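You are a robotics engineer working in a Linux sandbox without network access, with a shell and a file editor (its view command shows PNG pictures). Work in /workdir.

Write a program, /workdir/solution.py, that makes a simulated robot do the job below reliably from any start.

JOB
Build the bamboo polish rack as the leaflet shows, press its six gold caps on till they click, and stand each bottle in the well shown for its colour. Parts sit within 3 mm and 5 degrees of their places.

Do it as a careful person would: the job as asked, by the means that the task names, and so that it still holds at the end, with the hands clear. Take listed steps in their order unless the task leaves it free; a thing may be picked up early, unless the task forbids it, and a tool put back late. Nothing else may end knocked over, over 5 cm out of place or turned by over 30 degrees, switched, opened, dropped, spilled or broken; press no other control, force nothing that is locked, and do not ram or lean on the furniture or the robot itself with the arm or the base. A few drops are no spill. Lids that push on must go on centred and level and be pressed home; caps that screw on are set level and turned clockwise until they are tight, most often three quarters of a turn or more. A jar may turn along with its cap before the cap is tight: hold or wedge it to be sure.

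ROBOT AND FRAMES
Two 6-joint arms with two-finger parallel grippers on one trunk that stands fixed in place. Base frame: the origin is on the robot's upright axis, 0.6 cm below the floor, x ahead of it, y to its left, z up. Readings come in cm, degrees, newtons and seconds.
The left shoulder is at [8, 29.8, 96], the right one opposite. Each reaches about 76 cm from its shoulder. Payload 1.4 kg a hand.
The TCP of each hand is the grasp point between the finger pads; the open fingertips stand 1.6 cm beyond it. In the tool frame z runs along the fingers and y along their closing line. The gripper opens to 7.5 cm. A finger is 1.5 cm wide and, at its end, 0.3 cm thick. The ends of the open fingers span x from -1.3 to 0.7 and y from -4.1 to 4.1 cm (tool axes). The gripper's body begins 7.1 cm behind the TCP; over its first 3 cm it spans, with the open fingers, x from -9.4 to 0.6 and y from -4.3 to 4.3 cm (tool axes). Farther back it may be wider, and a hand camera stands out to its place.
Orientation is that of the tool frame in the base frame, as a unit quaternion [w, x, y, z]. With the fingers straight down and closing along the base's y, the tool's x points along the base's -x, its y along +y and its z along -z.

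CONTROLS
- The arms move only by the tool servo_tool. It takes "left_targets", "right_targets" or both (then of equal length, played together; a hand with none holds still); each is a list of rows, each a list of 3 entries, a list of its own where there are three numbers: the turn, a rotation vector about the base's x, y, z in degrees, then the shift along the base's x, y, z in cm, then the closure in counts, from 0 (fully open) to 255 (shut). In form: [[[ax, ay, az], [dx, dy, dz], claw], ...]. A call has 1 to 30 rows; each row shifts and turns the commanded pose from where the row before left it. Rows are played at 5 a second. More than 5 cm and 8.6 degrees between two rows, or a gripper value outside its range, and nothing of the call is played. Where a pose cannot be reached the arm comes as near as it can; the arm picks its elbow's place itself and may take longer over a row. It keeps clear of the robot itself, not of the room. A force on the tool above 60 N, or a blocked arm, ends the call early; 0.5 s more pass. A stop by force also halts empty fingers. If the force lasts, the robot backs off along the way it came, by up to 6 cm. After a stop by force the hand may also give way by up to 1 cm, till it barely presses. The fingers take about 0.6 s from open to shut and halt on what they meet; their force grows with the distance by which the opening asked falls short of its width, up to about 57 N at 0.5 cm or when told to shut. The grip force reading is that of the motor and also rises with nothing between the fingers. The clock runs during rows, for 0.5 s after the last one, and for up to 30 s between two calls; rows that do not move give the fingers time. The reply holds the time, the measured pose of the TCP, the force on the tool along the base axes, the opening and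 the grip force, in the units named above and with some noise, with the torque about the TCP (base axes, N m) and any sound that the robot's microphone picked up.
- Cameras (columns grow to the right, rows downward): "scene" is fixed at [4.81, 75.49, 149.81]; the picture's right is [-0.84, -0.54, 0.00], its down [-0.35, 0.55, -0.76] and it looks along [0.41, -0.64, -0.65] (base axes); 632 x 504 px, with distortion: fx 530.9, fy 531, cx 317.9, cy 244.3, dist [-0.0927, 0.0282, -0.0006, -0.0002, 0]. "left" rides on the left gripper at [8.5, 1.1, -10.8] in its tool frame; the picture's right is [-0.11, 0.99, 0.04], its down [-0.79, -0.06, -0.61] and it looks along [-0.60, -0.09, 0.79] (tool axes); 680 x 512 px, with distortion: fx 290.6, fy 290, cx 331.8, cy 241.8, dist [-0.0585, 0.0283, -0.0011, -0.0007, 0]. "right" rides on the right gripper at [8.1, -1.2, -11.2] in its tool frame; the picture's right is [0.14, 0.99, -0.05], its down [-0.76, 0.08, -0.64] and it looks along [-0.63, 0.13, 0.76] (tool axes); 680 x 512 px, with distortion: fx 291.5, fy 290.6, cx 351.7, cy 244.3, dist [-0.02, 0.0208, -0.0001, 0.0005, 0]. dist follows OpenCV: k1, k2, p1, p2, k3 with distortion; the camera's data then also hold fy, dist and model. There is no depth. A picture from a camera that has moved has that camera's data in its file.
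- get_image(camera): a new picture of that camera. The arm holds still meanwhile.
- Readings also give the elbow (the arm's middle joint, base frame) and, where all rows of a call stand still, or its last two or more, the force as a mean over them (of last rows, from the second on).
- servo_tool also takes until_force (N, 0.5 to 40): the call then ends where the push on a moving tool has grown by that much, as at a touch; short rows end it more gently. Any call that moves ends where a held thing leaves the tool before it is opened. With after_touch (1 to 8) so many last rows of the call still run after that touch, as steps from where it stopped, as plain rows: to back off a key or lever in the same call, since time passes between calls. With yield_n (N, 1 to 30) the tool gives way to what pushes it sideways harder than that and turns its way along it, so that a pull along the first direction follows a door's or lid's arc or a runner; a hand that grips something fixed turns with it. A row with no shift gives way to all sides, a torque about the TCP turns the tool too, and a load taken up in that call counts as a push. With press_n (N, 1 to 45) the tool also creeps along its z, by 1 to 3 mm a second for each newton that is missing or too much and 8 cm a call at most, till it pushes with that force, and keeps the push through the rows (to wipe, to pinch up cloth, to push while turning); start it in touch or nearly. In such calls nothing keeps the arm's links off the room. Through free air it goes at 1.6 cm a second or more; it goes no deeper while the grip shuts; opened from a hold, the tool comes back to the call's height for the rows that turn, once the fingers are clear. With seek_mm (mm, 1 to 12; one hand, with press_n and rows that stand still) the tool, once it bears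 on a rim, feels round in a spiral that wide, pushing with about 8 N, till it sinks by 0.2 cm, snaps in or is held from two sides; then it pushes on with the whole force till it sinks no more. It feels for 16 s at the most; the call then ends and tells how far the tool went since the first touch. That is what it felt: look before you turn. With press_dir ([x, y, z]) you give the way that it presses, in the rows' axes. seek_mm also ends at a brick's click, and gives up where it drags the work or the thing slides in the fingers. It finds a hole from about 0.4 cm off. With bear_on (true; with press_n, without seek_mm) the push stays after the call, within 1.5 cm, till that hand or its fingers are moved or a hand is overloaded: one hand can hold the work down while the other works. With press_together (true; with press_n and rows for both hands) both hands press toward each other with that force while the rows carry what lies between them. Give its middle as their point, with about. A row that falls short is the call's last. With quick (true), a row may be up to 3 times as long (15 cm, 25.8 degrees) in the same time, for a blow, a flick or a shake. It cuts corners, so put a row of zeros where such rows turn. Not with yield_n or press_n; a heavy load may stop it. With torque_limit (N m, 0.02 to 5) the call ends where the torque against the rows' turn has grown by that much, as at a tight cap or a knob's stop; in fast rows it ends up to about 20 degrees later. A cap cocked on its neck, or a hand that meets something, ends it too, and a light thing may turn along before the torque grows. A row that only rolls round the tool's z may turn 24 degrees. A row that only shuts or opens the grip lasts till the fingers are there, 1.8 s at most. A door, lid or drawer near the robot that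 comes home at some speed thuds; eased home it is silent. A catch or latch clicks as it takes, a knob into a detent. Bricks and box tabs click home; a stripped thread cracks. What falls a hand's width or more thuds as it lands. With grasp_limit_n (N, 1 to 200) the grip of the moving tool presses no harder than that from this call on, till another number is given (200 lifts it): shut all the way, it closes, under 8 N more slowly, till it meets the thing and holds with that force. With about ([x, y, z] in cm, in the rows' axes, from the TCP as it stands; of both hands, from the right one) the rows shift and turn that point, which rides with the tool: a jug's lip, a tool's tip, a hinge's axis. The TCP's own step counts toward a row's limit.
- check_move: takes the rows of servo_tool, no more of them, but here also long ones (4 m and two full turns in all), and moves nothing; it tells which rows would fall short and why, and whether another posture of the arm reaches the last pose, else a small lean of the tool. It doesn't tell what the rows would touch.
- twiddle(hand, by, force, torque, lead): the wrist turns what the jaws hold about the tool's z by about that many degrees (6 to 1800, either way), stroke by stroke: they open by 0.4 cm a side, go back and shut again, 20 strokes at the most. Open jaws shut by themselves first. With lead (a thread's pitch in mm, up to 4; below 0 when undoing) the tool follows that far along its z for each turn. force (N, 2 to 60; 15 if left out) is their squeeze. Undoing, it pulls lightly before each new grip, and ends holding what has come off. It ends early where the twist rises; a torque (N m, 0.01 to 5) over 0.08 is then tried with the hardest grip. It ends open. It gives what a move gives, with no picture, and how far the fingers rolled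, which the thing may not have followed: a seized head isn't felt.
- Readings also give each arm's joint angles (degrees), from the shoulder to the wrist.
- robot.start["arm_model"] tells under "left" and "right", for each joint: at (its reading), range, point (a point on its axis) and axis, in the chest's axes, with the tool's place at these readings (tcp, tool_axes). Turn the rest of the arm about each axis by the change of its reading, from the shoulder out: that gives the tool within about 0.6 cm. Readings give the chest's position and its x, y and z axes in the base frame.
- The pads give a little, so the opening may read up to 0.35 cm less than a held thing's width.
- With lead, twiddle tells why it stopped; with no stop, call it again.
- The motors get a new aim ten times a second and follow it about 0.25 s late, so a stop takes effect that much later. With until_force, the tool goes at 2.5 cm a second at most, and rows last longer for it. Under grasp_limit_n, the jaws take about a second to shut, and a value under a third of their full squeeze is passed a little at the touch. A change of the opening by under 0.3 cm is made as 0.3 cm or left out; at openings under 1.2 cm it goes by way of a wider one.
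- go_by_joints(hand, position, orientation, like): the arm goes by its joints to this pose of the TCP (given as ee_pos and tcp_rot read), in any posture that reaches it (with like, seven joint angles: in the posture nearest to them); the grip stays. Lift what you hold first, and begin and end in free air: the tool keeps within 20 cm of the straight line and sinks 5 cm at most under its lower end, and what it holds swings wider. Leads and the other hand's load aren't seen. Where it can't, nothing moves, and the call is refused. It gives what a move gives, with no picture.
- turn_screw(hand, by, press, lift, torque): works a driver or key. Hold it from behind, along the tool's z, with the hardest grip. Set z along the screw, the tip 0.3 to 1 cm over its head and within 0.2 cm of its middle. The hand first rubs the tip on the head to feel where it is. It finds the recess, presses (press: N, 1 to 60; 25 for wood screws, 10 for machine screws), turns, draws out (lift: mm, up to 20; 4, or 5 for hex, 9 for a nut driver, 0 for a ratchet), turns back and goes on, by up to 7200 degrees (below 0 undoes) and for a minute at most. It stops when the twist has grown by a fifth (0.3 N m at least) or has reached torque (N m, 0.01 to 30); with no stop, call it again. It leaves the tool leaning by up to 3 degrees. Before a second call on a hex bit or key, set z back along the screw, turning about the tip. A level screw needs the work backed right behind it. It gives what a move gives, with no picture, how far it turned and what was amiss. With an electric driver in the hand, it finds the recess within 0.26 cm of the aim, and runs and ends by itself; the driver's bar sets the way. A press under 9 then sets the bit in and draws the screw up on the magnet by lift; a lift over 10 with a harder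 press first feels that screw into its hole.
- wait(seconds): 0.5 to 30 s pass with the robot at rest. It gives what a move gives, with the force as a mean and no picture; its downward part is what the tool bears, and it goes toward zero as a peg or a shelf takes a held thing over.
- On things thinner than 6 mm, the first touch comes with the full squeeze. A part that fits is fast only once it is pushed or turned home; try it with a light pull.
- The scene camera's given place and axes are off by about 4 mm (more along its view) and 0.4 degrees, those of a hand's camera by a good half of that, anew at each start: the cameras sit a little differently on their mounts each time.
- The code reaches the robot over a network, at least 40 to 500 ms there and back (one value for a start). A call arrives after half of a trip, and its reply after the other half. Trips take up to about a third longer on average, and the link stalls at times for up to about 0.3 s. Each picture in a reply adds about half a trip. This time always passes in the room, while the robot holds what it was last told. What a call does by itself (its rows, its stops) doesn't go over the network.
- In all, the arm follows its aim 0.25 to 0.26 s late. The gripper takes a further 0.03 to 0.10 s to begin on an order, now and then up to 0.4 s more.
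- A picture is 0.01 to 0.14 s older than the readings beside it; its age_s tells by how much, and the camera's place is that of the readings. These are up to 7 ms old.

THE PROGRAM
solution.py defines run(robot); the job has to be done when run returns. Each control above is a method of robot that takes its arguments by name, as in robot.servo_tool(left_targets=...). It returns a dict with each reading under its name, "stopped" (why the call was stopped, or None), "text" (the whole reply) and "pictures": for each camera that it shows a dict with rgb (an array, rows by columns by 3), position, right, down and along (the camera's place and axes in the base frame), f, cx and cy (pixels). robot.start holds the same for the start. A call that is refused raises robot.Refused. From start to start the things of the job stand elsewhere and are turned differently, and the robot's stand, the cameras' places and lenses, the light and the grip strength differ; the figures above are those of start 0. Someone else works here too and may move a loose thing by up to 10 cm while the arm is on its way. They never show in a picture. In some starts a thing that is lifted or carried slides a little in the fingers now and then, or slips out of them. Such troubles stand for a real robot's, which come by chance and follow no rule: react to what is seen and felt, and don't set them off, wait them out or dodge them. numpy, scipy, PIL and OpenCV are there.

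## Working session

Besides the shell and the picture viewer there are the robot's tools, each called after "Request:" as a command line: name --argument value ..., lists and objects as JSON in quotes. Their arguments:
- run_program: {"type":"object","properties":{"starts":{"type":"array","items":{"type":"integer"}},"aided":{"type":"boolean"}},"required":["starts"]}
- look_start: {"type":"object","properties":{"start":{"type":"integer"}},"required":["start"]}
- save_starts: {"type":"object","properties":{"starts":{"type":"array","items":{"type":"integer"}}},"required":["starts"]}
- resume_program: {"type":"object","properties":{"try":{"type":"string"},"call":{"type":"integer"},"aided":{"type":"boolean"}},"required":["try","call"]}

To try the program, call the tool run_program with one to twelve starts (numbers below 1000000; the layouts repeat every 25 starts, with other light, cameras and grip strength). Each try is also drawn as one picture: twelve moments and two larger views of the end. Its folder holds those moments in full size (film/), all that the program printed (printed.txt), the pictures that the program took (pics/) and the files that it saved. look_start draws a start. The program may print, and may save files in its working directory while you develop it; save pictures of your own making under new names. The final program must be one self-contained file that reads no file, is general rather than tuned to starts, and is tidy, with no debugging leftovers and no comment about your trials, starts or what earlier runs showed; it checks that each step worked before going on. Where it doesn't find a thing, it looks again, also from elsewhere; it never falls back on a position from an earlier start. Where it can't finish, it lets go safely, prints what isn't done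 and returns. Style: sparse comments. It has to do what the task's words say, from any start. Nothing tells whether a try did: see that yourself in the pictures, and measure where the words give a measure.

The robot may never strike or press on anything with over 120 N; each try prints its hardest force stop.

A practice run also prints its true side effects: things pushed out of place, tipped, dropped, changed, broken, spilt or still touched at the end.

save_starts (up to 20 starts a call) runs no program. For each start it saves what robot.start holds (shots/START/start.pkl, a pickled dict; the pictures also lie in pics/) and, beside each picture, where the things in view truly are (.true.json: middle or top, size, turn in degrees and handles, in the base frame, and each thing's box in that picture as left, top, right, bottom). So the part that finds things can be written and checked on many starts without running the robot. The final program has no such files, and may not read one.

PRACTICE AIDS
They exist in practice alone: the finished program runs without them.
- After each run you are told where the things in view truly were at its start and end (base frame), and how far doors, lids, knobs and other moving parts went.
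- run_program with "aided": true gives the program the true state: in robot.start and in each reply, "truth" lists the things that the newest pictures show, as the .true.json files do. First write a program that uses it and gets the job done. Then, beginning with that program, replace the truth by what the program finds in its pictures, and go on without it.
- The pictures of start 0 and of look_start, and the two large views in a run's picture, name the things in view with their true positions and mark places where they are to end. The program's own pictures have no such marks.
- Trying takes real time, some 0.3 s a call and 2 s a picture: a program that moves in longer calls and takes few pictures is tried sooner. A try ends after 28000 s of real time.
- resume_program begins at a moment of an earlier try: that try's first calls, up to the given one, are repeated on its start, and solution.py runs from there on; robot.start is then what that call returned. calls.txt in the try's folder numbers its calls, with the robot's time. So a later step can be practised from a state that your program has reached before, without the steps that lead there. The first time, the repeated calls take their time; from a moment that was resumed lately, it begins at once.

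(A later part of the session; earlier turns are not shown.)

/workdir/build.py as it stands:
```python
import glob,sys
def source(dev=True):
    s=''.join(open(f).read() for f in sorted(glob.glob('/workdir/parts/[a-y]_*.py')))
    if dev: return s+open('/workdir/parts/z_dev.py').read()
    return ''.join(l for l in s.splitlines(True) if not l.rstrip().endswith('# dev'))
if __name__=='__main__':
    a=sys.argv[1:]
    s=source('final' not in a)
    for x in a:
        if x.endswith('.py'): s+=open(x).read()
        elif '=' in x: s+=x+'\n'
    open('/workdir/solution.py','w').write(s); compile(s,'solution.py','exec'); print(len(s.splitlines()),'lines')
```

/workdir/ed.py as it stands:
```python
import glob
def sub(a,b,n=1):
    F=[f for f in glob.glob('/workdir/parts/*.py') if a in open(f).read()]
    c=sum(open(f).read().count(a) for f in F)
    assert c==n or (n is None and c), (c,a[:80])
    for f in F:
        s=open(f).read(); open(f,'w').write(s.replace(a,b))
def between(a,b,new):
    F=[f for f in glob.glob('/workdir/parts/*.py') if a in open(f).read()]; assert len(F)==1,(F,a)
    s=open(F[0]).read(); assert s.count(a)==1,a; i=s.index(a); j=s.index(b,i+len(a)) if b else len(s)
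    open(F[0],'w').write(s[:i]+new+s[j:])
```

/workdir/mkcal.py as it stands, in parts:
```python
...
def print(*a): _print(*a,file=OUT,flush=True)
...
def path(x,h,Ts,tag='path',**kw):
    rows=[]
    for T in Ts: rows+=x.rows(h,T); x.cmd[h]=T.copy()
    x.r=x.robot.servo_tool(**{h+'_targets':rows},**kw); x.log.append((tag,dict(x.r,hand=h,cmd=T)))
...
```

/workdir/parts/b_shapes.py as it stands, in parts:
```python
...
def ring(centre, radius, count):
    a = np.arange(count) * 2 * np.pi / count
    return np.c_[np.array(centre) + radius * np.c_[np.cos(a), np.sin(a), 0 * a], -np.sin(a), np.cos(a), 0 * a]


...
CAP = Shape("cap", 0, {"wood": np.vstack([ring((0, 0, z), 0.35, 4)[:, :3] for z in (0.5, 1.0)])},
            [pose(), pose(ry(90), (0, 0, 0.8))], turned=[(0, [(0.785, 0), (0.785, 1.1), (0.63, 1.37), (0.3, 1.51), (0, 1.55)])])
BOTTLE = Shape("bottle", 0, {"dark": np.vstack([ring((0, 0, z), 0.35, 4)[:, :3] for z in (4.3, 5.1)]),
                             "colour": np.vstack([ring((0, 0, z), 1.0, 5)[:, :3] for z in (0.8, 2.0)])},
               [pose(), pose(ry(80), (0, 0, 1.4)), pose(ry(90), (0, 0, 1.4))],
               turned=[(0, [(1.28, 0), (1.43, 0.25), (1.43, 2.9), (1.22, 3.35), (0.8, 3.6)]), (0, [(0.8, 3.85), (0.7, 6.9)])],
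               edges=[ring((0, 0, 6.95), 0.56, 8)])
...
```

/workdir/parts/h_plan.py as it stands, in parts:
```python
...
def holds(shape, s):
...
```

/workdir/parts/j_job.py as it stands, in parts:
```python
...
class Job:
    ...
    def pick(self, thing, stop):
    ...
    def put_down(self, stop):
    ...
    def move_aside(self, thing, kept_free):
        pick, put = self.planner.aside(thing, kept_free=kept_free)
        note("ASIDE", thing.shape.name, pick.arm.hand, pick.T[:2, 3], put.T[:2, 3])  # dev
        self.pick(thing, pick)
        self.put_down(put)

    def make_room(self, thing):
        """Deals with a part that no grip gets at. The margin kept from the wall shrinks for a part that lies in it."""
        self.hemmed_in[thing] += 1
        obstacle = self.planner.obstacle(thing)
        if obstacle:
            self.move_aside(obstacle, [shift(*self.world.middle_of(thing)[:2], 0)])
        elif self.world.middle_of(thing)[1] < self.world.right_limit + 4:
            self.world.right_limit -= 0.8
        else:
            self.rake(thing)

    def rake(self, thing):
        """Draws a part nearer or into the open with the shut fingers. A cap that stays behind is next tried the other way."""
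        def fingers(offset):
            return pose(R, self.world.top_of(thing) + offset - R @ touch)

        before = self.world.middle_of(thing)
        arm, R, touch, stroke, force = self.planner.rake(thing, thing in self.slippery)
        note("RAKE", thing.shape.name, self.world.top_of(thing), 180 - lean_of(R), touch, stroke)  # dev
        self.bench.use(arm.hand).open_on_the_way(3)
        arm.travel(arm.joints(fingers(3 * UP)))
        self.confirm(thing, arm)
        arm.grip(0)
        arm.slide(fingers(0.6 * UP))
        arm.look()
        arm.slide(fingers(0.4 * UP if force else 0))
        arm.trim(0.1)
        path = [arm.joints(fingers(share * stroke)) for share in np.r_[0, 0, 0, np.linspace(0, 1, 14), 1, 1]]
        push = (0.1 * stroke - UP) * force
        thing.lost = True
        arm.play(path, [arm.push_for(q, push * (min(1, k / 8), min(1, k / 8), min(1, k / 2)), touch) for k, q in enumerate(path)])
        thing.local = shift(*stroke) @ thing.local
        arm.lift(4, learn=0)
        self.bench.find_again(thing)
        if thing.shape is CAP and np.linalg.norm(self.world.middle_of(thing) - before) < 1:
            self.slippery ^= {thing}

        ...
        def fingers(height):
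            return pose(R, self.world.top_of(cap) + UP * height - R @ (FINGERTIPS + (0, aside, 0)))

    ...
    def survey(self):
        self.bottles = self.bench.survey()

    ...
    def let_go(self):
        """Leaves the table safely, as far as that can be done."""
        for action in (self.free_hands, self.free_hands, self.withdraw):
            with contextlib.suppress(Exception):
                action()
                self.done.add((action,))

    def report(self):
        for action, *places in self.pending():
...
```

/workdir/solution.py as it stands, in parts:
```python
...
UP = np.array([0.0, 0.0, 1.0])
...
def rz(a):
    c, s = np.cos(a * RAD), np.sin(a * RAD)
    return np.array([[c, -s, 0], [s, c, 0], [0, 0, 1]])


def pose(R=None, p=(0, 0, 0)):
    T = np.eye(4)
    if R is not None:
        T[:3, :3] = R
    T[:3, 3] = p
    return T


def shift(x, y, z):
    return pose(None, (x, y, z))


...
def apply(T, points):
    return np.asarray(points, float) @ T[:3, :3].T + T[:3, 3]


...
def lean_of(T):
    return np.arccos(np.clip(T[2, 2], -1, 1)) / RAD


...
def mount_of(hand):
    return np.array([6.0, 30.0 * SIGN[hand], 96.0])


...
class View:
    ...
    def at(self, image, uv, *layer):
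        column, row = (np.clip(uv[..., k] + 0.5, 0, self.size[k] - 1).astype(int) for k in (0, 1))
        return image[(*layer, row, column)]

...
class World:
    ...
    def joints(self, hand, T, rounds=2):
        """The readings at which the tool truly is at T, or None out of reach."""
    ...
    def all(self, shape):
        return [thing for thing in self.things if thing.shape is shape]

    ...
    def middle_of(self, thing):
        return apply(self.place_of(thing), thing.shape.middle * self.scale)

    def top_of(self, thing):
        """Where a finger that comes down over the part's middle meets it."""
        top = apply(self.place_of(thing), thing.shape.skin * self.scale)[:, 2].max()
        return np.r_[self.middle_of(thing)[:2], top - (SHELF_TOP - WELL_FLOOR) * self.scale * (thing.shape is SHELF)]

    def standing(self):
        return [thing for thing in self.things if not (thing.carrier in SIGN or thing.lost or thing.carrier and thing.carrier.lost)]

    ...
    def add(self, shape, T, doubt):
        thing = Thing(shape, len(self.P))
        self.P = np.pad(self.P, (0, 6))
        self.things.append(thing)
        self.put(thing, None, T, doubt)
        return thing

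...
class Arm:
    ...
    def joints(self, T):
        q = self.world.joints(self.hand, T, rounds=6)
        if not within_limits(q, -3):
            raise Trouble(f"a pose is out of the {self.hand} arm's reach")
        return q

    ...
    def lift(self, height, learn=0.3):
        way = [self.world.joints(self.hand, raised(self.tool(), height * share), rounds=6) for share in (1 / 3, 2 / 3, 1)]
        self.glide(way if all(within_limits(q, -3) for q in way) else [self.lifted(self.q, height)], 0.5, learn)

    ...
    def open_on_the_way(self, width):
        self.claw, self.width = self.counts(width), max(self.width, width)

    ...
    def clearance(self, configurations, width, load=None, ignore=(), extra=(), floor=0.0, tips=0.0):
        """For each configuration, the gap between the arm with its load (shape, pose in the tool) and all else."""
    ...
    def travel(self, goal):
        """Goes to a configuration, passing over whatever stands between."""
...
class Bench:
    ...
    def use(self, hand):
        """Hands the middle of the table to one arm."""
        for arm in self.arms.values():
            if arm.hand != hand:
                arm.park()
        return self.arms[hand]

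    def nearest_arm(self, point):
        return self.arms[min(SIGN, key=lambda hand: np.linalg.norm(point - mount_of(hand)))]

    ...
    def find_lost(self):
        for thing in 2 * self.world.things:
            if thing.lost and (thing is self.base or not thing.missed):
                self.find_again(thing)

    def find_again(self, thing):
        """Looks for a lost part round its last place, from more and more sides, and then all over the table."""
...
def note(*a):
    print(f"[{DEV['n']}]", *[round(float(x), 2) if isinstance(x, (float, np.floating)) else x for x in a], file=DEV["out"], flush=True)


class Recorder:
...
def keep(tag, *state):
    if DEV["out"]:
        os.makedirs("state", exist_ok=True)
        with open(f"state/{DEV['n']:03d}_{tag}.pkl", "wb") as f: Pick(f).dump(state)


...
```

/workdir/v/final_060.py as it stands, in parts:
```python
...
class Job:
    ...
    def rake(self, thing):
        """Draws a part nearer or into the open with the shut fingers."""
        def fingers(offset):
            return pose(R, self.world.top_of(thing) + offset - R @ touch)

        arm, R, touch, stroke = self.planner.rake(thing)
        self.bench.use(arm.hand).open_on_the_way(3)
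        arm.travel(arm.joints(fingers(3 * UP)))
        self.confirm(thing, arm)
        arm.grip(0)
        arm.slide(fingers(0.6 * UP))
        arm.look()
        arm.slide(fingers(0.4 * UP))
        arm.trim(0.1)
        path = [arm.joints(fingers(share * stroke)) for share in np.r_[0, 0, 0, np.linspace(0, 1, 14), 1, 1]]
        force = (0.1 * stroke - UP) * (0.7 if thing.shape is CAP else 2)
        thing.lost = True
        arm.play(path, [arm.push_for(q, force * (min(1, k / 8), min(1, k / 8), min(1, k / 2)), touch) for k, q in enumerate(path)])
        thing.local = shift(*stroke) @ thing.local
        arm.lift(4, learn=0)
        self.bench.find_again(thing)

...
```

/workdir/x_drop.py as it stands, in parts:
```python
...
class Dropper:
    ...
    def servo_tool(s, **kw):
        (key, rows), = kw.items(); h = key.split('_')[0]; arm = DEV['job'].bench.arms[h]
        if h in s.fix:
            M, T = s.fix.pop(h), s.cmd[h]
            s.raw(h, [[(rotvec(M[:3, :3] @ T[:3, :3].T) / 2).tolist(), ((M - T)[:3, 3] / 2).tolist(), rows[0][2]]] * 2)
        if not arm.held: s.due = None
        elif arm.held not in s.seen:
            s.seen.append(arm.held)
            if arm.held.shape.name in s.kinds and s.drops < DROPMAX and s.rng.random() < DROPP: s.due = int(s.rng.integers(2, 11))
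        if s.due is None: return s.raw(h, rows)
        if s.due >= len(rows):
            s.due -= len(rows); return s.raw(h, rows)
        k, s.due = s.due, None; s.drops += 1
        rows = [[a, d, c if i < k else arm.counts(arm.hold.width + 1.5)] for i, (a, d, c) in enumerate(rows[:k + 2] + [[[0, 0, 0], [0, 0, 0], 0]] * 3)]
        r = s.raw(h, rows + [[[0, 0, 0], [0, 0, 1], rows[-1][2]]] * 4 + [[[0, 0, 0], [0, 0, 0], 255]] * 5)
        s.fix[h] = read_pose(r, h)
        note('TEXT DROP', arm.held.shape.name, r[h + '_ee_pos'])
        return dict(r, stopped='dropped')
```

```bash
cd /workdir && sed -n 213,296p parts/h_plan.py; cat parts/f_arm.py
```

```text
    def room_for(self, thing, poses, kept_free=()):
        """For each pose, the gap between a part's footprint and all else on the table."""
        skin, s = thing.shape.skin, self.world.scale
        points = apply_all(poses, skin[::1 + len(skin) // 40] * s).reshape(-1, 3) * (1, 1, 0) + 0.6 * UP
        room = self.bench.room_at(points) - 1
        for other in self.world.standing():
            if other is not thing and not other.carrier:
                room = np.minimum(room, other.shape.distance(apply(inv(other.local), points) / s) * s)
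        for T in kept_free:
            room = np.minimum(room, BASE.distance(apply(inv(T), points) / s) * s - 2)
        return room.reshape(len(poses), -1).min(1)

    def free_poses(self, thing, rest, origin, kept_free):
        """Poses on the table or the bare base where a part can be put down, each with a cost for being cramped or far off."""
        shape, s = thing.shape, self.world.scale
        rest = pose(rest[:3, :3], rest[:3, 3] * s)
        period = shape.period if abs(rest[2, 2]) > 0.9 else 360
        poses = np.array([shift(*spot) @ pose(rz(yaw)) @ rest for spot in spots_in((22, 62, -36, 42), 2.0)
                          for yaw in range(0, period or 1, 30)])
        found = [(T, max(0, 4 - gap) / 3 + np.linalg.norm(T[:3, 3] - origin) / 30)
                 for T, gap in zip(poses, self.room_for(thing, poses, kept_free)) if gap > 1.2]
        if shape is SIDE and not kept_free:
            found += [(self.bench.base.local @ pose(rz(yaw), (x, 0, BASE_TOP * s)) @ rest, 1.0)
                      for x in (-2, 2) for yaw in (-30, 0, 30, 150, 180, 210)]
        return found

    def relay(self, thing, firsts, lasts, rest, bound, kept_free=()):
        """The cheapest place to put a part down between one of the first holds and one of the last."""
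        world, options = self.world, []
        poses = self.free_poses(thing, rest, firsts[0].T[:3, 3], kept_free)
        poses = [poses[k] for k in np.random.default_rng(0).permutation(len(poses))[:600 if thing.shape.period else 120]] + poses[-12:]

        def rough(holders, T):
            ways = variants(thing.shape, T)[::1 if thing.shape.period else 3]
            costs = [(stop.cost + stop.hold.cost + strain(world.joints(stop.arm.hand, U @ hold.tool)), (stop, hold))
                     for stop, hold in holders for U in ways if hold.lowest(U) > 0]
            return min(costs, key=lambda option: option[0], default=(np.inf if holders else 0, None))

        for T, cramped in poses:
            cost, first = rough([(stop, stop.hold.landing) for stop in firsts], T)
            further, last = rough([(stop, stop.hold) for stop in lasts], T)
            options.append((cost + further + cramped, cramped, T, first, last))
        best = None
        for cost, cramped, T, *holders in sorted(options, key=lambda option: option[0])[:60]:
            if cost >= bound:
                break
            ends = [(stop, self.stop(stop.arm, thing, hold, T)) for stop, hold in filter(None, holders)]
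            if all(there for _, there in ends):
                cost = cramped + sum(stop.cost + stop.hold.cost + there.cost for stop, there in ends)
                if cost < bound:
                    best, bound = ends[0], cost
        return best

    def best_few(self, stops, count):
        return [stop for arm in self.bench.arms.values() for stop in [stop for stop in stops if stop.arm is arm][:count]]

    def aside(self, thing, firsts=None, kept_free=()):
        """Where to pick a part and where to put it down, leaving room for the base at each pose that is kept free."""
        shape, choices = thing.shape, list(holds(thing.shape, self.world.scale))
        firsts = firsts or self.stops(thing, self.world.place_of(thing), choices)
        righting = [Stop(arm, hold, None, 0, 0) for arm in self.bench.arms.values() for hold in choices
                    if not shape.period and 115 < lean_of(hold.tool) < 125]
        for rest, lasts in ((pose(), []), (shape.rests[-1], righting)):
            relay = self.relay(thing, self.best_few(firsts, 4), lasts, rest, np.inf, kept_free) if firsts else None
            if relay:
                return relay
        raise Trouble(f"there is no way to move a {thing.shape.name}")

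    def carry(self, thing, seat):
        """The next carry toward the seat: where to pick (None out of reach), where to put, and whether that is the seat."""
        choices = list(holds(thing.shape, self.world.scale))
        firsts = self.stops(thing, self.world.place_of(thing), choices)
        lasts = self.stops(thing, seat, [hold for hold in choices if hold.precise], entry_motion(thing.shape, seat, self.world.scale))
        if not firsts:
            return None, None, False
        if not lasts:
            raise Trouble(f"the place of a {thing.shape.name} can't be reached")
        direct = [(a.cost + a.hold.cost + 1.5 * b.cost, a, b) for a in firsts for b in lasts if (a.arm, a.hold) == (b.arm, b.hold)]
        cost, pick, put = min(direct, key=lambda option: option[0], default=(np.inf, None, None))
        if cost > RELAY_COST + 1:
            relay = self.relay(thing, self.best_few(firsts, 4), self.best_few(lasts, 2), pose(), cost - RELAY_COST)
            if relay or not pick:
                return *(relay or self.aside(thing, firsts)), False
        return pick, put, True


# ---------------------------------------------------------------- moving the arms

STIFFNESS = np.array([80, 80, 80, 10, 10, 10.0])
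FRICTION = np.array([0.12, 0.24, 0.18, 0.13, 0.11, 0.15])
FULL_OPENING = 7.5
LEAFLET = Shape("leaflet", 360, {}, [], [((-29.5, -5, -1), (10.3, 25, 0))])
WALL = Shape("wall", 360, {}, [], [((0, -20, 0), (100, 0, 80))])


class Trouble(Exception):
    """A step went wrong; the job looks again and has another try."""


def camera_pose(picture):
    u, _, v = np.linalg.svd(np.array([picture["right"], picture["down"], picture["along"]], float).T)
    return pose(u @ v, picture["position"])


def hand_balls(width, bracket):
    """Balls (x, y, z, radius) in the tool frame that outline fingers, body and camera."""
    balls = []
    for z in (1.5, 1.0, 0.3, -0.4, -1.1, -1.9, -2.7, -3.5, -4.4, -5.3, -6.2):
        far, out = np.interp(-z, (-1.6, 1, 5.3, 7.1), (-0.5, -2.3, -7.1, -8.6)), np.interp(-z, (-1.6, 1, 5.3), (0.3, 0.75, 2.4))
        for x, y in itertools.product(np.linspace(far + 0.1, 0.5, 2 + int(-far / 0.9)), (0.1, out - 0.1)):
            balls += [(x, side * (width / 2 + y), z, 0.1) for side in (-1, 1)]
    body = lattice(np.linspace(-8.4, -0.4, 6), np.linspace(-3.5, 3.5, 5), [-7.3], [1.0])
    motor = lattice([-HAND_OFFSET], [0], (-11, -14, -17), [3.8])
    return np.vstack([balls, body, motor, [(*apply(bracket, (0, 0, -1)), 1.8), (4, 0, -12.5, 1.8)]])


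class Arm:
    def __init__(self, robot, world, hand):
        self.robot, self.world, self.hand = robot, world, hand
        self.held = self.hold = self.picked_at = None
        self.clicks = self.shortfalls = 0
        self.lag, self.trend = np.zeros(6), np.zeros(6)
        self.read(robot.start)
        self.aim, self.command = self.q, fk(hand, self.q)
        self.claw = self.counts(self.width)
        self.home = ik(hand, pose(tool_rot(0, 0), mount_of(hand) + (17, 4 * SIGN[hand], 1)))

    @staticmethod
    def counts(width):
        return int(np.clip(255 * (1 - width / FULL_OPENING), 0, 255))

    def read(self, reply):
        self.reply = reply
        self.clicks += any(sound in reply["text"] for sound in ("snap", "click"))
        self.q = ik(self.hand, read_pose(reply, self.hand), measured=True)
        self.width = reply[self.hand + "_grip_width"]

    def tool(self):
        return self.world.tool(self.hand, self.q)

    def play(self, path, pushes=itertools.repeat(0)):
        """Follows these joint readings, one row each where the step allows it, making up for sag and friction."""
        rows = []
        for q, push in zip(path, pushes):
            self.trend, self.aim = np.clip(self.trend + (q - self.aim) / 0.15, -1, 1), q
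            T = fk(self.hand, q + self.lag + FRICTION * self.trend + push)
            turn, step = rotvec(T[:3, :3] @ self.command[:3, :3].T), T[:3, 3] - self.command[:3, 3]
            count = 1 + int(max(np.linalg.norm(turn) / 8.4, np.linalg.norm(step) / 4.8))
            rows += [[(turn / count).tolist(), (step / count).tolist(), self.claw]] * count
            self.command = T
        for first in range(0, len(rows), 30):
            self.send(rows[first:first + 30])

    def send(self, rows):
        try:
            self.read(self.robot.servo_tool(**{self.hand + "_targets": rows}))
            stopped = self.reply["stopped"]
        except self.robot.Refused as refusal:
            stopped = f"refused ({refusal})"
        if stopped:
            self.aim, self.command = self.q, fk(self.hand, self.q)
            raise Trouble(f"the {self.hand} arm was stopped: {stopped}")

    def overdrive(self):
        """How far the most loaded joint trails its command."""
        asked = ik(self.hand, self.command)
        return np.inf if asked is None else np.abs(asked - self.q).max()

    def short_of_aim(self):
        miss = twist_of(inv(fk(self.hand, self.q)) @ fk(self.hand, self.aim))
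        return np.linalg.norm(miss[:3]) > 5 or np.linalg.norm(miss[3:]) > 2

    def glide(self, waypoints, pace=1.0, learn=0.3):
        """Moves through free air along straight lines in joint space, easing in and out."""
        corners = np.array([self.q, *waypoints])
        dense = np.vstack([np.linspace(a, b, 8, endpoint=False) for a, b in zip(corners, corners[1:])] + [corners[-1]])
        poses = [fk(self.hand, q) for q in dense]
        steps = np.array([twist_of(inv(A) @ B) for A, B in zip(poses, poses[1:])])
        effort = np.r_[0, np.cumsum(np.maximum(np.linalg.norm(steps[:, :3], axis=1) / 8, np.linalg.norm(steps[:, 3:], axis=1) / 4))]
        count = int(np.ceil(effort[-1] / pace + 1.4))
        speed = np.minimum(1, np.minimum((np.arange(count) + 1) / 2, (count - np.arange(count)) / 3))
        marks = np.cumsum(np.r_[speed, 0]) / speed.sum() * effort[-1]
        self.play(np.array([np.interp(marks, effort, column) for column in dense.T]).T)
        if self.short_of_aim():
            self.play([self.aim] * 3)
        if self.short_of_aim():
            note("resync", self.hand, self.aim - self.q)  # dev
            self.lag, self.shortfalls = np.zeros(6), self.shortfalls + 1
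            if self.shortfalls > 1 and "out of reach" not in self.reply["text"]:
                self.command = fk(self.hand, self.q)
            raise Trouble(f"the {self.hand} arm fell short")
        self.shortfalls = 0
        self.lag = np.clip(self.lag + learn * np.clip(self.aim - self.q, -0.8, 0.8), -2, 2)

    def joints(self, T):
        q = self.world.joints(self.hand, T, rounds=6)
        if not within_limits(q, -3):
            raise Trouble(f"a pose is out of the {self.hand} arm's reach")
        return q

    def slide(self, T, pace=0.5, learn=0.7):
        """Moves the tool along a straight line."""
        start = self.tool()
        self.glide([self.joints(blend(start, T, share)) for share in (1 / 3, 2 / 3, 1)], pace, learn)

    def lift(self, height, learn=0.3):
        way = [self.world.joints(self.hand, raised(self.tool(), height * share), rounds=6) for share in (1 / 3, 2 / 3, 1)]
        self.glide(way if all(within_limits(q, -3) for q in way) else [self.lifted(self.q, height)], 0.5, learn)

    def trim(self, tolerance):
        """Takes out what friction has left of the last move's error. A larger one means that the hand touches something."""
        for _ in range(3):
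            miss = (fk(self.hand, self.aim) - fk(self.hand, self.q))[:3, 3]
            note("  trim", miss)  # dev
            if not tolerance < np.linalg.norm(miss * (1, 1, 0.7)) < 0.8:
                break
            self.play([self.aim] * 2)
            self.lag = np.clip(self.lag + 0.8 * (self.aim - self.q), -2, 2)

    def push_for(self, q, force, point):
        """How far the soft joints must be overdriven at q to exert a force at a point of the tool frame."""
        here = apply(self.world.tool(self.hand, q), point)
        levers = np.array([apply(self.world.tool(self.hand, q + 0.01 * e), point) - here for e in np.eye(6)]) / RAD
        return levers @ force / STIFFNESS / RAD

    def grip(self, width):
        if self.counts(width) != self.claw:
            self.claw = self.counts(width)
            self.pause()

    def pause(self):
        self.send([[[0, 0, 0], [0, 0, 0], self.claw]])

    def open_on_the_way(self, width):
        self.claw, self.width = self.counts(width), max(self.width, width)

    def snap(self):
        """A picture taken with the arm at rest."""
        for _ in range(4):
            picture = self.robot.get_image(camera=self.hand)["pictures"][self.hand]
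            before, self.q = self.q, ik(self.hand, camera_pose(picture) @ inv(self.world.brackets[self.hand]), measured=True)
            if np.abs(twist_of(inv(fk(self.hand, before)) @ fk(self.hand, self.q))[3:]).max() < 0.08:
                break
            note("resnap", self.q - before)  # dev
        return View(self.hand, picture, self.q, self.width)

    def look(self):
        view = self.snap()
        self.world.age(self.held)
        self.world.track(view)
        saw(self.world, view)  # dev
        return view

    def clearance(self, configurations, width, load=None, ignore=(), extra=(), floor=0.0, tips=0.0):
        """For each configuration, the gap between the arm with its load (shape, pose in the tool) and all else."""
        world = self.world
        balls = hand_balls(width, world.bracket(self.hand))
        if load:
            balls = np.vstack([balls, np.c_[apply(load[1], load[0].skin * world.scale), np.zeros(len(load[0].skin))]])
        radii = np.r_[balls[:, 3] - tips * (balls[:, 2] > 0.5), 4.0, 4.0, 4.0, 3.5]
        points = []
        for q in configurations:
            _, fore, wrist, _, tool = world.links(self.hand, q)
            points += [apply(tool, balls[:, :3]), apply(fore, np.outer((1, 0.75, 0.5), UP * FOREARM)), apply(wrist, WRIST_MOTOR)]
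        points = np.vstack(points)
        radii = np.tile(radii, len(configurations))
        gap = points[:, 2] - radii - floor
        solids = [(thing.shape, world.place_of(thing), world.scale) for thing in world.standing() if thing not in ignore]
        solids += [(shape, T, world.scale) for shape, T in extra] + [(shape, T, 1.0) for shape, T in world.fixtures()]
        for shape, T, scale in solids:
            near = np.linalg.norm(points - apply(T, shape.middle * scale), axis=1) - radii < shape.radius + 3
            if near.any():
                gap[near] = np.minimum(gap[near], shape.distance(apply(inv(T), points[near]) / scale) * scale - radii[near])
        return np.minimum(gap.reshape(len(configurations), -1).min(1), [min(3, body_gap(q) + 1) for q in configurations])

    def lifted(self, q, height):
        """A configuration with the hand about that much higher."""
        higher = ik(self.hand, raised(fk(self.hand, q), height))
        if higher is None or higher[2] < LOW_LIMIT[2]:
            swing = height / np.linalg.norm((fk(self.hand, q)[:3, 3] - mount_of(self.hand))[:2]) / RAD
            higher = q + swing * np.array([0, -1, 0, 0.5, 0, 0])
        return np.clip(higher, LOW_LIMIT, HIGH_LIMIT)

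    def travel(self, goal):
        """Goes to a configuration, passing over whatever stands between."""
        load = self.held and (self.held.shape, self.held.local)
        heights = [self.world.tool(self.hand, q)[2, 3] for q in (self.q, goal)]
        ends = self.clearance([self.q, goal], self.width, load)
        best = None
        for swing, level in itertools.product(("meanwhile", "first", "last"), (0, 11, 15, 19, 23, 27)):
            a, b = (self.lifted(q, level - z) if level > z + 0.5 else q for q, z in zip((self.q, goal), heights))
            corners = [self.q, a, {"meanwhile": a, "first": np.r_[b[0], a[1:]], "last": np.r_[a[0], b[1:]]}[swing], b, goal]
            way = [q for q, before in zip(corners, [None] + corners) if q is not before]
            samples = np.vstack([np.linspace(a, b, 3 + int(np.abs(b - a).max() / 2.5)) for a, b in zip(way, way[1:])])
            away = np.array([np.abs(samples - end).max(1) for end in (self.q, goal)])
            wanted = np.minimum(2.2, (ends[:, None] - 0.4 + 0.06 * away).min(0))
            spare = (self.clearance(samples, self.width, load) - wanted).min()
            if best is None or spare > best[0] + 0.3 * (swing != "meanwhile"):
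                best = spare, way
            if spare >= 0:
                break
        if best[0] < -1.5:
            raise Trouble(f"the {self.hand} arm has no free way")
        self.glide(best[1][1:], 0.85 if self.held else 1.0)

    def park(self):
        if np.abs(self.q - self.home).max() > 3:
            self.travel(self.home)

    def viewpoint(self, target, distance, tilt, swing=0.0, roll=0.0):
        """A free configuration, if there is one, from which the camera sees the target past the fingers and the beam."""
        offset, nearest = target - mount_of(self.hand), np.array([[target[0] - 2, target[1], 0]])
        for flatter, farther in itertools.product((0, 10, 20, 30, -10, -20), (0, 3, 6, 10, 15)):
            R = tool_rot(np.arctan2(offset[1], offset[0]) / RAD + swing, tilt + flatter, roll)
            eye = target - (distance + farther) * R @ (-np.sin(22 * RAD), 0, np.cos(22 * RAD))
            q = self.world.joints(self.hand, pose(R, eye - R @ self.world.bracket(self.hand)[:3, 3]))
            hidden = BEAM.blocks(nearest + self.world.table_top, eye + self.world.table_top)[0]
            if within_limits(q) and not hidden and self.clearance([q], self.width, floor=2.0)[0] > 2.5:
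                return q
        return None

    def look_at(self, target, ways):
        views = []
        for way in ways:
            q = self.viewpoint(target, *way)
            if q is not None:
                self.travel(q)
                views.append(self.look())
        return views
```

```bash
cd /workdir && sed -n 178,199p v/parts_bak9/h_plan.py; grep -n "def fits_worse" -A6 parts/d_world.py; grep -n "^def " parts/a_math.py parts/b_shapes.py; grep -n "BOTTLE = " -B3 -A8 parts/b_shapes.py; grep -n "def circle" -A5 parts/*.py; grep -n "def standing" -A4 parts/d_world.py; cat t75.py; grep -n "def find_again" -A45 parts/g_survey.py
```

```text
        return None

    def rake(self, thing):
        """How to lay the shut fingers on a part that no grip gets at: arm, turn of the tool, finger point, stroke."""
        world, top, is_cap = self.world, self.world.top_of(thing), thing.shape is CAP
        arm = self.bench.nearest_arm(top)
        offset, options = (top - mount_of(arm.hand)) * (1, 1, 0), []
        strokes = np.array([rz(turn) @ unit(offset) * -RAKE_STROKE for turn in ((0,) if is_cap else range(0, 360, 30))])
        room = np.min([self.room_for(thing, np.array([shift(*share * stroke) @ world.place_of(thing) for stroke in strokes])) / share
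                       for share in (0.3, 1)], 0)
        stroke = strokes[np.argmin(np.abs(np.linalg.norm(offset + strokes, axis=1) - 38) ** 2 / 80 - np.minimum(room, 4))]
        for tilt, roll, tip in itertools.product(range(-30, 72, 2), *(((-90, 90), (0, 0.3, 0.55)) if is_cap else ([0], [0]))):
            R = tool_rot(np.arctan2(offset[1], offset[0]) / RAD, tilt, roll)
            touch = np.array([-0.1, -0.45 * np.sign(R[2, 1]), 0.7 + tip] if roll else [0.05 + 0.55 * np.sign(tilt), 0, 1.6])
            way = [world.joints(arm.hand, pose(R, top + step - R @ touch)) for step in (3 * UP, 0, stroke)]
            if all(within_limits(q, -2) for q in way) and arm.clearance(way, 0, ignore=[thing], tips=0.5).min() > 0.3:
                options.append((min(5, max(map(strain, way))) + ((tilt - (62 if roll else 30)) / 12) ** 2 + 3 * tip, R, touch))
        if not options or thing.carrier or thing.in_holder:
            raise Trouble(f"a {thing.shape.name} can't be reached")
        return arm, *min(options, key=lambda option: option[0])[1:], stroke

    def room_for(self, thing, poses, kept_free=()):
27:    def fits_worse(self, wooden, turned):
28-        """Whether the last picture showed less than that share of its edges."""
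29-        return self.fit is not None and self.fit < (wooden if self.shape.period else turned)
30-
31-
32-class World:
33-    """A Kalman filter over the arms' kinematic errors and the poses of the parts, fed by edges in the pictures."""
parts/a_math.py:24:def rot(v):
parts/a_math.py:28:def rotvec(R):
parts/a_math.py:32:def rx(a):
parts/a_math.py:37:def ry(a):
parts/a_math.py:42:def rz(a):
parts/a_math.py:47:def pose(R=None, p=(0, 0, 0)):
parts/a_math.py:55:def shift(x, y, z):
parts/a_math.py:59:def about(R, point):
parts/a_math.py:63:def raised(T, height):
parts/a_math.py:67:def inv(T):
parts/a_math.py:71:def apply(T, points):
parts/a_math.py:75:def apply_all(poses, points):
parts/a_math.py:79:def unit(v):
parts/a_math.py:84:def wrap(angle, period=360.0):
parts/a_math.py:88:def yaw_of(T):
parts/a_math.py:92:def lean_of(T):
parts/a_math.py:96:def nudge(twist):
parts/a_math.py:101:def nudges(twists):
parts/a_math.py:108:def twist_of(T):
parts/a_math.py:112:def adjoint(T):
parts/a_math.py:121:def blend(A, B, share):
parts/a_math.py:125:def distance_to_line(points, a, b):
parts/a_math.py:130:def lattice(*axes):
parts/a_math.py:145:def mount_of(hand):
parts/a_math.py:149:def links(hand, q):
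parts/a_math.py:158:def fk(hand, q):
parts/a_math.py:162:def jacobian(hand, q):
parts/a_math.py:170:def ik(hand, T, measured=False):
parts/a_math.py:186:def within_limits(q, margin=0.0):
parts/a_math.py:190:def body_gap(q):
parts/a_math.py:202:def gravity_load(q):
parts/a_math.py:210:def tool_rot(heading, tilt, roll=0.0):
parts/a_math.py:215:def read_pose(reply, hand):
parts/b_shapes.py:12:def line(a, b):
parts/b_shapes.py:19:def loop(corners):
parts/b_shapes.py:23:def prism(corners, depth):
parts/b_shapes.py:28:def oblong(half_x, half_y, z=0.0, x=0.0):
parts/b_shapes.py:32:def ring(centre, radius, count):
parts/b_shapes.py:95:def make_side():
parts/b_shapes.py:129:def finger_pieces(width):
115-              + [ring((x, 0, SHELF_TOP), 1.515, 14) for x in WELL_X])
116-CAP = Shape("cap", 0, {"wood": np.vstack([ring((0, 0, z), 0.35, 4)[:, :3] for z in (0.5, 1.0)])},
117-            [pose(), pose(ry(90), (0, 0, 0.8))], turned=[(0, [(0.785, 0), (0.785, 1.1), (0.63, 1.37), (0.3, 1.51), (0, 1.55)])])
118:BOTTLE = Shape("bottle", 0, {"dark": np.vstack([ring((0, 0, z), 0.35, 4)[:, :3] for z in (4.3, 5.1)]),
119-                             "colour": np.vstack([ring((0, 0, z), 1.0, 5)[:, :3] for z in (0.8, 2.0)])},
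120-               [pose(), pose(ry(80), (0, 0, 1.4)), pose(ry(90), (0, 0, 1.4))],
121-               turned=[(0, [(1.28, 0), (1.43, 0.25), (1.43, 2.9), (1.22, 3.35), (0.8, 3.6)]), (0, [(0.8, 3.85), (0.7, 6.9)])],
122-               edges=[ring((0, 0, 6.95), 0.56, 8)])
123-HOLDER_RAILS = Shape("rails", 180, {}, [], [((-1.3, -5.0, -0.5), (1.3, 5.0, 1.1))])
124-# The beam that carries the arms, in the robot's base frame.
125-BEAM_POINTS = lattice(np.linspace(-8, 16.6, 25), np.arange(-40, 41), (79, 85.3))
126-BEAM = Shape("beam", 360, {}, [], [(BEAM_POINTS.min(0), BEAM_POINTS.max(0))])
122:    def standing(self):
123-        return [thing for thing in self.things if not (thing.carrier in SIGN or thing.lost or thing.carrier and thing.carrier.lost)]
124-
125-    def placed(self):
126-        return [(thing.shape, self.place_of(thing)) for thing in self.standing()]
from lib import *
for f in ('061_start163/state/066_step.pkl','061_start153/state/065_step.pkl'):
    job=load('runs/'+f)[0]; w=job.world; caps=sorted(w.all(CAP),key=job.remoteness); cap=caps[-1]
    print([c.local[:2,3] for c in caps])
    for c in caps[:-1]: c.lost=True
    T=cap.local
    for dx in (0.3,0,-0.7,-2,-4):
        cap.local=shift(dx,0,0)@T
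        for s in (0,1):
            try: arm,R,touch,stroke,force=job.planner.rake(cap,s); print(dx,s,round(180-lean_of(R)),touch,stroke,force,end=' | ')
            except Trouble as e: print(dx,s,e,end=' | ')
        print()
207:    def find_again(self, thing):
208-        """Looks for a lost part round its last place, from more and more sides, and then all over the table."""
209-        world, last, views = self.world, self.world.middle_of(thing) * (1, 1, 0.3), []
210-        cells = spots_in(TABLE_AREA, 1.0 if thing is self.base else 0.4)
211-        cells = cells[self.room_at(cells) > (-10 if thing.shape.period else -2.5)]
212-        for hand in sorted(SIGN, key=lambda hand: np.linalg.norm(last - mount_of(hand))):
213-            arm = self.use(hand)
214-            arm.open_on_the_way(FULL_OPENING)
215-            fresh = arm.look_at(last, CLOSE_LOOKS if thing.missed else SEARCH_LOOKS)
216-            views += fresh
217-            self.notice_knocks(last, fresh)
218-            keep("search", self, thing, views)  # dev
219-            if fresh and self.recognise(thing, views, cells[np.linalg.norm(cells - last, axis=1) < 18]):
220-                return
221-        sweep = self.sweep("left", 6 * thing.missed) + self.sweep("right", 6 * thing.missed)
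222-        for view in sweep:
223-            world.observe(view)
224-        keep("search", self, thing, views + sweep)  # dev
225-        if not self.recognise(thing, views + sweep, cells):
226-            thing.missed = True
227-            raise Trouble(f"a {thing.shape.name} wasn't found again")
228-
229-    def notice_knocks(self, spot, views):
230-        """Marks the loose parts near a spot as lost that fit none of these views."""
231-        for thing in self.world.standing():
232-            fits = [view.fits[thing] for view in views if thing in view.fits]
233-            if not thing.carrier and thing is not self.base and len(fits) > 1:
234-                near = np.linalg.norm(self.world.middle_of(thing) - spot) < 15
235-                thing.lost = near and max(fits) < (0.5 if thing.shape.period else 0.35)
236-
237-    def candidates(self, thing, views, cells):
238-        """Likely poses of a lost part, and whether they are tumbled ones."""
239-        world, shape = self.world, thing.shape
240-        for view in views:
241-            world.locate(view)
242-        if shape is BOTTLE:
243-            found = world.search(shape, views, shape.rests, 3, cells, (1.5, 1.5, 4, 0.6, 0.6, 0.1), (0.3, 0.4))
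244-        else:
245-            found = world.search(shape, views, shape.rests[:1 if shape is CAP else None], 1, cells, least=(0.3, 0.5))
246-        for view in views[:6] * (shape is CAP):
247-            found = found or world.search(shape, [view], shape.rests[:1], 1, cells, least=(0.6, 0.7))
248-        best = max([score for _, score in found] + [1.05 if shape is CAP and not found else 0.9])
249-        if shape is not BASE and best < 1.2:
250-            seeds = [world.place_of(thing)] + [T for T, _ in found[:1] if shape is BOTTLE]
251-            tumbled = [result for T in seeds for result in world.search_tumbled(shape, T, world.best_views(views, T)[:4])]
252-            note("refound tumbled?", best, [(T[:3, 3], round(lean_of(T)), round(score, 2)) for T, score in tumbled])  # dev
```

```bash
cd /workdir && cp v/parts_bak9/h_plan.py parts/h_plan.py && cp v/parts_bak9/j_job.py parts/j_job.py && cat > e1.py <<'E'
from ed import *
sub('''                action()

    def report''','''                action()
                self.done.add((action,))

    def report''')
E
python3 e1.py && python3 build.py final && diff solution.py v/final_060.py && echo same && rm -rf v/parts_bak10 && cp -r parts v/parts_bak10 && cat > e1.py <<'E'
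from ed import *
sub('''        """How to lay the shut fingers on a part that no grip gets at: arm, turn of the tool, finger point, stroke."""
        world, top, is_cap = self.world, self.world.top_of(thing), thing.shape is CAP
        arm = self.bench.nearest_arm(top)
        offset, options''','''        """How to lay the shut fingers, or a bottle in them, on a part that no grip gets at: turn of the tool, tool point, stroke."""
        world, top, is_cap = self.world, self.world.top_of(thing), thing.shape is CAP
        width, load = (arm.width, (BOTTLE, arm.held.local)) if arm.held else (0, None)
        offset, options''')
sub('''    def rake(self, thing):
        """How''','''    def spare_bottle(self, arm):
        """The loose bottle, if any, that this arm can best take in line with its fingers, and the stop for it."""
        bottles = [thing for thing in self.world.standing() if thing.shape is BOTTLE and not thing.carrier]
        choices = [hold for hold in holds(BOTTLE, self.world.scale) if lean_of(hold.tool) > 140]
        options = [(bottle, self.stop(arm, bottle, hold, bottle.local)) for bottle in bottles for hold in choices]
        return min([option for option in options if option[1]], default=(None, None),
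                   key=lambda option: option[1].cost - lean_of(option[1].hold.tool) / 6)

    def rake(self, arm, thing):
        """How''')
sub('''            touch = np.array([-0.1, -0.45 * np.sign(R[2, 1]), 0.7 + tip] if roll else [0.05 + 0.55 * np.sign(tilt), 0, 1.6])
''','''            if load:
                girth = apply(arm.held.local, ring((0, 0, 1.7 - tip), 1.6, 120)[:, :3] * world.scale)
                touch = girth[np.argmin(girth @ R[2])]
            else:
                touch = np.array([-0.1, -0.45 * np.sign(R[2, 1]), 0.7 + tip] if roll else [0.05 + 0.55 * np.sign(tilt), 0, 1.6])
''')
sub('''arm.clearance(way, 0, ignore=[thing], tips=0.5).min() > 0.3:
                options.append((min(5, max(map(strain, way))) + ((tilt - (62 if roll''','''arm.clearance(way, width, load, [thing], tips=0.5).min() > 0.3:
                options.append((min(5, max(map(strain, way))) + ((tilt - (48 if load else 62 if roll''')
sub('''        return arm, *min(options, key=lambda option: option[0])[1:], stroke''','''        return *min(options, key=lambda option: option[0])[1:], stroke''')
sub('''        """Deals with a part that no grip gets at. The margin kept from the wall shrinks for a part that lies in it."""
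        self.hemmed_in[thing] += 1
        obstacle = self.planner.obstacle(thing)
''','''        """Deals with a part that no grip gets at. The margin kept from the wall shrinks for a part that lies in it.
        For a far cap that doesn't follow the fingers, a bottle lengthens them."""
        self.hemmed_in[thing] += 1
        obstacle, arm = self.planner.obstacle(thing), self.bench.nearest_arm(self.world.top_of(thing))
''')
sub('''        else:
            self.rake(thing)

    def rake(self, thing):
        """Draws a part nearer or into the open with the shut fingers."""''','''        else:
            bottle, stop = self.planner.spare_bottle(arm) if thing.shape is CAP and self.hemmed_in[thing] > 3 else (None, None)
            if bottle:
                self.pick(bottle, stop)
            self.rake(arm, thing)
            if bottle:
                self.put_down(stop)

    def rake(self, arm, thing):
        """Draws a part nearer or into the open."""''')
sub('''        arm, R, touch, stroke = self.planner.rake(thing)
''','''        R, touch, stroke = self.planner.rake(arm, thing)
''')
sub('''        self.bench.use(arm.hand).open_on_the_way(3)
        arm.travel(arm.joints(fingers(3 * UP)))''','''        if not arm.held:
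            self.bench.use(arm.hand).open_on_the_way(3)
        arm.travel(arm.joints(fingers(3 * UP)))''')
sub('''        arm.lift(4, learn=0)
        self.bench.find_again(thing)
''','''        arm.lift(4, learn=0)
''')
E
python3 e1.py && cat > x_rake.py <<'E'
STATE = None; HEM = 0
def run(robot):
    try:
        if STATE:
            robot = Recorder(robot, int(os.path.basename(STATE).split('_')[0])); job = load('/workdir/runs/' + STATE, robot)[0]
        else:
            robot = Recorder(robot); job = Job(robot); job.survey(); keep("step", job)
        caps = sorted(job.world.all(CAP), key=job.remoteness); cap = caps[-1]
        for other in caps[:-1]:
            if np.linalg.norm(job.world.middle_of(other) - job.world.middle_of(cap)) < 16:
                job.move_aside(other, [shift(*(job.world.middle_of(cap)[:2] - (8, 0)), 0) @ pose(rz(90))])
        keep("step", job)
        job.hemmed_in[cap] = HEM
        for k in range(4):
            p = job.world.middle_of(cap); d = np.linalg.norm((p - mount_of(job.bench.nearest_arm(p).hand))[:2])
            note("X dist", d, p, lean_of(cap.local))
            if d < 69.5: break
            job.make_room(cap)
            job.bench.find_lost()
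    except Exception: note(traceback.format_exc()); print('CRASH')
E
python3 build.py x_rake.py 'STATE="061_start163/state/066_step.pkl"' HEM=3; sed -n 32,38p parts/b_shapes.py
```

```text
2462 lines
same
2619 lines
def ring(centre, radius, count):
    a = np.arange(count) * 2 * np.pi / count
    return np.c_[np.array(centre) + radius * np.c_[np.cos(a), np.sin(a), 0 * a], -np.sin(a), np.cos(a), 0 * a]


class Shape:
    """A kind of part: boxes and turned pieces, its sharp edges, inner points by paint, and the ways it can rest."""
```

Request:
resume_program --try "061_start163" --call 66 --aided true

```text
start 163: the program ran to its end; ended at 267 s after 107 calls; force stops 0; side effects: none; picture: runs/064_start163/film.png
truly, at the start (base frame, cm): rack base middle [47.2, 4.9, 75.0], turned -79.0 degrees; stepped side middle [54.1, 32.9, 79.5], turned 173.0 degrees; stepped side middle [59.1, 32.3, 79.5], turned 173.0 degrees; bamboo shelf middle [35.7, -25.0, 74.7], turned -82.0 degrees; gel polish bottle middle [28.1, 13.3, 77.6], turned -146.0 degrees; gel polish bottle middle [37.5, 42.4, 77.6], turned -39.0 degrees; gel polish bottle middle [27.6, 20.6, 77.6], turned 162.0 degrees; bamboo shelf middle [43.1, -24.0, 74.7], turned -80.0 degrees; gel polish bottle middle [32.9, 15.5, 77.6], turned -76.0 degrees; gel polish bottle middle [32.6, 32.5, 77.6], turned -115.0 degrees; gel polish bottle middle [46.0, 39.8, 77.6], turned 93.0 degrees; bamboo shelf middle [50.5, -23.2, 74.7], turned -81.0 degrees; gel polish bottle middle [29.8, 41.2, 77.6], turned -137.0 degrees; gel polish bottle middle [29.6, 25.8, 77.6], turned -154.0 degrees; gel polish bottle middle [40.7, 22.2, 77.6], turned -74.0 degrees; locking cap middle [59.1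, -9.0, 74.9], turned -82.0 degrees
truly, at the end (base frame, cm): rack base middle [47.2, 4.9, 75.0], turned -79.0 degrees; stepped side middle [54.1, 32.9, 79.5], turned 173.0 degrees; stepped side middle [59.1, 32.3, 79.5], turned 173.0 degrees; bamboo shelf middle [35.7, -25.0, 74.7], turned -82.0 degrees; gel polish bottle middle [28.1, 13.3, 77.6], turned -150.0 degrees; gel polish bottle middle [37.5, 42.4, 77.6], turned -39.0 degrees; gel polish bottle middle [27.6, 20.6, 77.6], turned 162.0 degrees; bamboo shelf middle [43.1, -24.0, 74.7], turned -80.0 degrees; gel polish bottle middle [32.9, 15.5, 77.6], turned -76.0 degrees; gel polish bottle middle [32.6, 32.5, 77.6], turned -115.0 degrees; gel polish bottle middle [46.0, 39.8, 77.6], turned 93.0 degrees; bamboo shelf middle [50.5, -23.2, 74.7], turned -81.0 degrees; gel polish bottle middle [29.6, 25.8, 77.6], turned -154.0 degrees; gel polish bottle middle [40.7, 22.2, 77.6], turned -74.0 degrees; locking cap middle [59.1, -9.0, 74.9], turned -82.0 degrees; locking cap middle [50.6, -36.6, 74.9], turned -151.0 degrees
```

```bash
cd /workdir && cat runs/064_start163/out.txt | cut -c1-200 | tail -40
```

```text
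[109] refound scores [np.float64(1.2214734950584005)]
[109] refound cap 20 [ 75.62 -30.41   0.76] [ 78.9  -31.05   0.08] 0.16 [([50.6, -36.6, 74.9], 0)]
[111] refound posture [0.79 0.  ] 0.87 195 [([50.6, -36.6, 74.9], 0)]
[111] X dist 72.88 [ 78.87 -31.06   0.73] 90.03
[113]   before grip 0.97 0.01
[114]   trim [ 0.09 -0.03 -0.2 ]
[115]   trim [ 0.01 -0.02  0.06]
[116]   grip 1.48 1.51 58.5
[118]   fit bottle11:0.91
[118] RAKE cap [ 78.87 -31.06   1.5 ] 54.0 [-0.01  1.54  4.29]
[121]   fit bottle11:0.86
[121]   before grip 0.92 0.07
[123]   fit bottle11:0.68
[124]   trim [0.04 0.08 0.04]
[128]   fit bottle11:0.82
[129]   at [ 0.14 -0.11 -0.17] [-0.03  0.14  0.04] F [-2.1, -3.7, 1.2] asked (0, 0, 0) (0, 0, 0) (0, 0, -1) [0. 0. 0.]
[136] refound scores [np.float64(1.2371967654986522)]
[136] refound cap 20 [ 73.79 -30.98   0.73] [ 76.63 -31.36   0.19] 0.31 [([50.6, -36.6, 74.9], 0)]
[140] refound posture [0.75 0.  ] 0.8 165 [([50.6, -36.6, 74.9], 0)]
[140] X dist 70.55 [ 76.54 -31.36   0.81] 89.91
[142]   before grip 1.0 0.02
[143]   trim [ 0.05 -0.1  -0.21]
[144]   trim [ 0.07 -0.01  0.05]
[145]   grip 1.48 1.51 58.3
[147]   fit bottle11:0.78
[147] RAKE cap [ 76.54 -31.36   1.57] 50.0 [-0.03  1.57  4.26]
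[149]   fit bottle11:0.86
[149]   before grip 0.58 0.07
[151]   fit bottle11:0.68
[152]   trim [ 0.12 -0.04  0.12]
[153]   trim [0.   0.15 0.16]
[154]   trim [ 0.02 -0.12  0.24]
[159]   fit bottle11:0.86
[160]   at [-0.19  0.12  0.1 ] [-0.01 -0.1   0.07] F [-1.7, -2.3, 0.3] asked (0, 0, 0) (0, 0, 0) (0, 0, -1) [0. 0. 0.]
[165] resnap [-0.14 -0.19  0.72 -0.38 -0.09 -0.06]
[168] resnap [-0.08 -0.19  0.4  -0.22  0.08 -0.08]
[169] refound scores [np.float64(1.334681042228212)]
[169] refound cap 20 [ 71.5  -31.17   0.84] [ 73.73 -31.68  -0.06] 0.08 [([50.6, -36.6, 74.9], 0)]
[173] refound posture [0.91 0.  ] 0.8 135 [([50.6, -36.6, 74.9], 0)]
[173] X dist 67.8 [ 73.78 -31.76   0.75] 0.02
```

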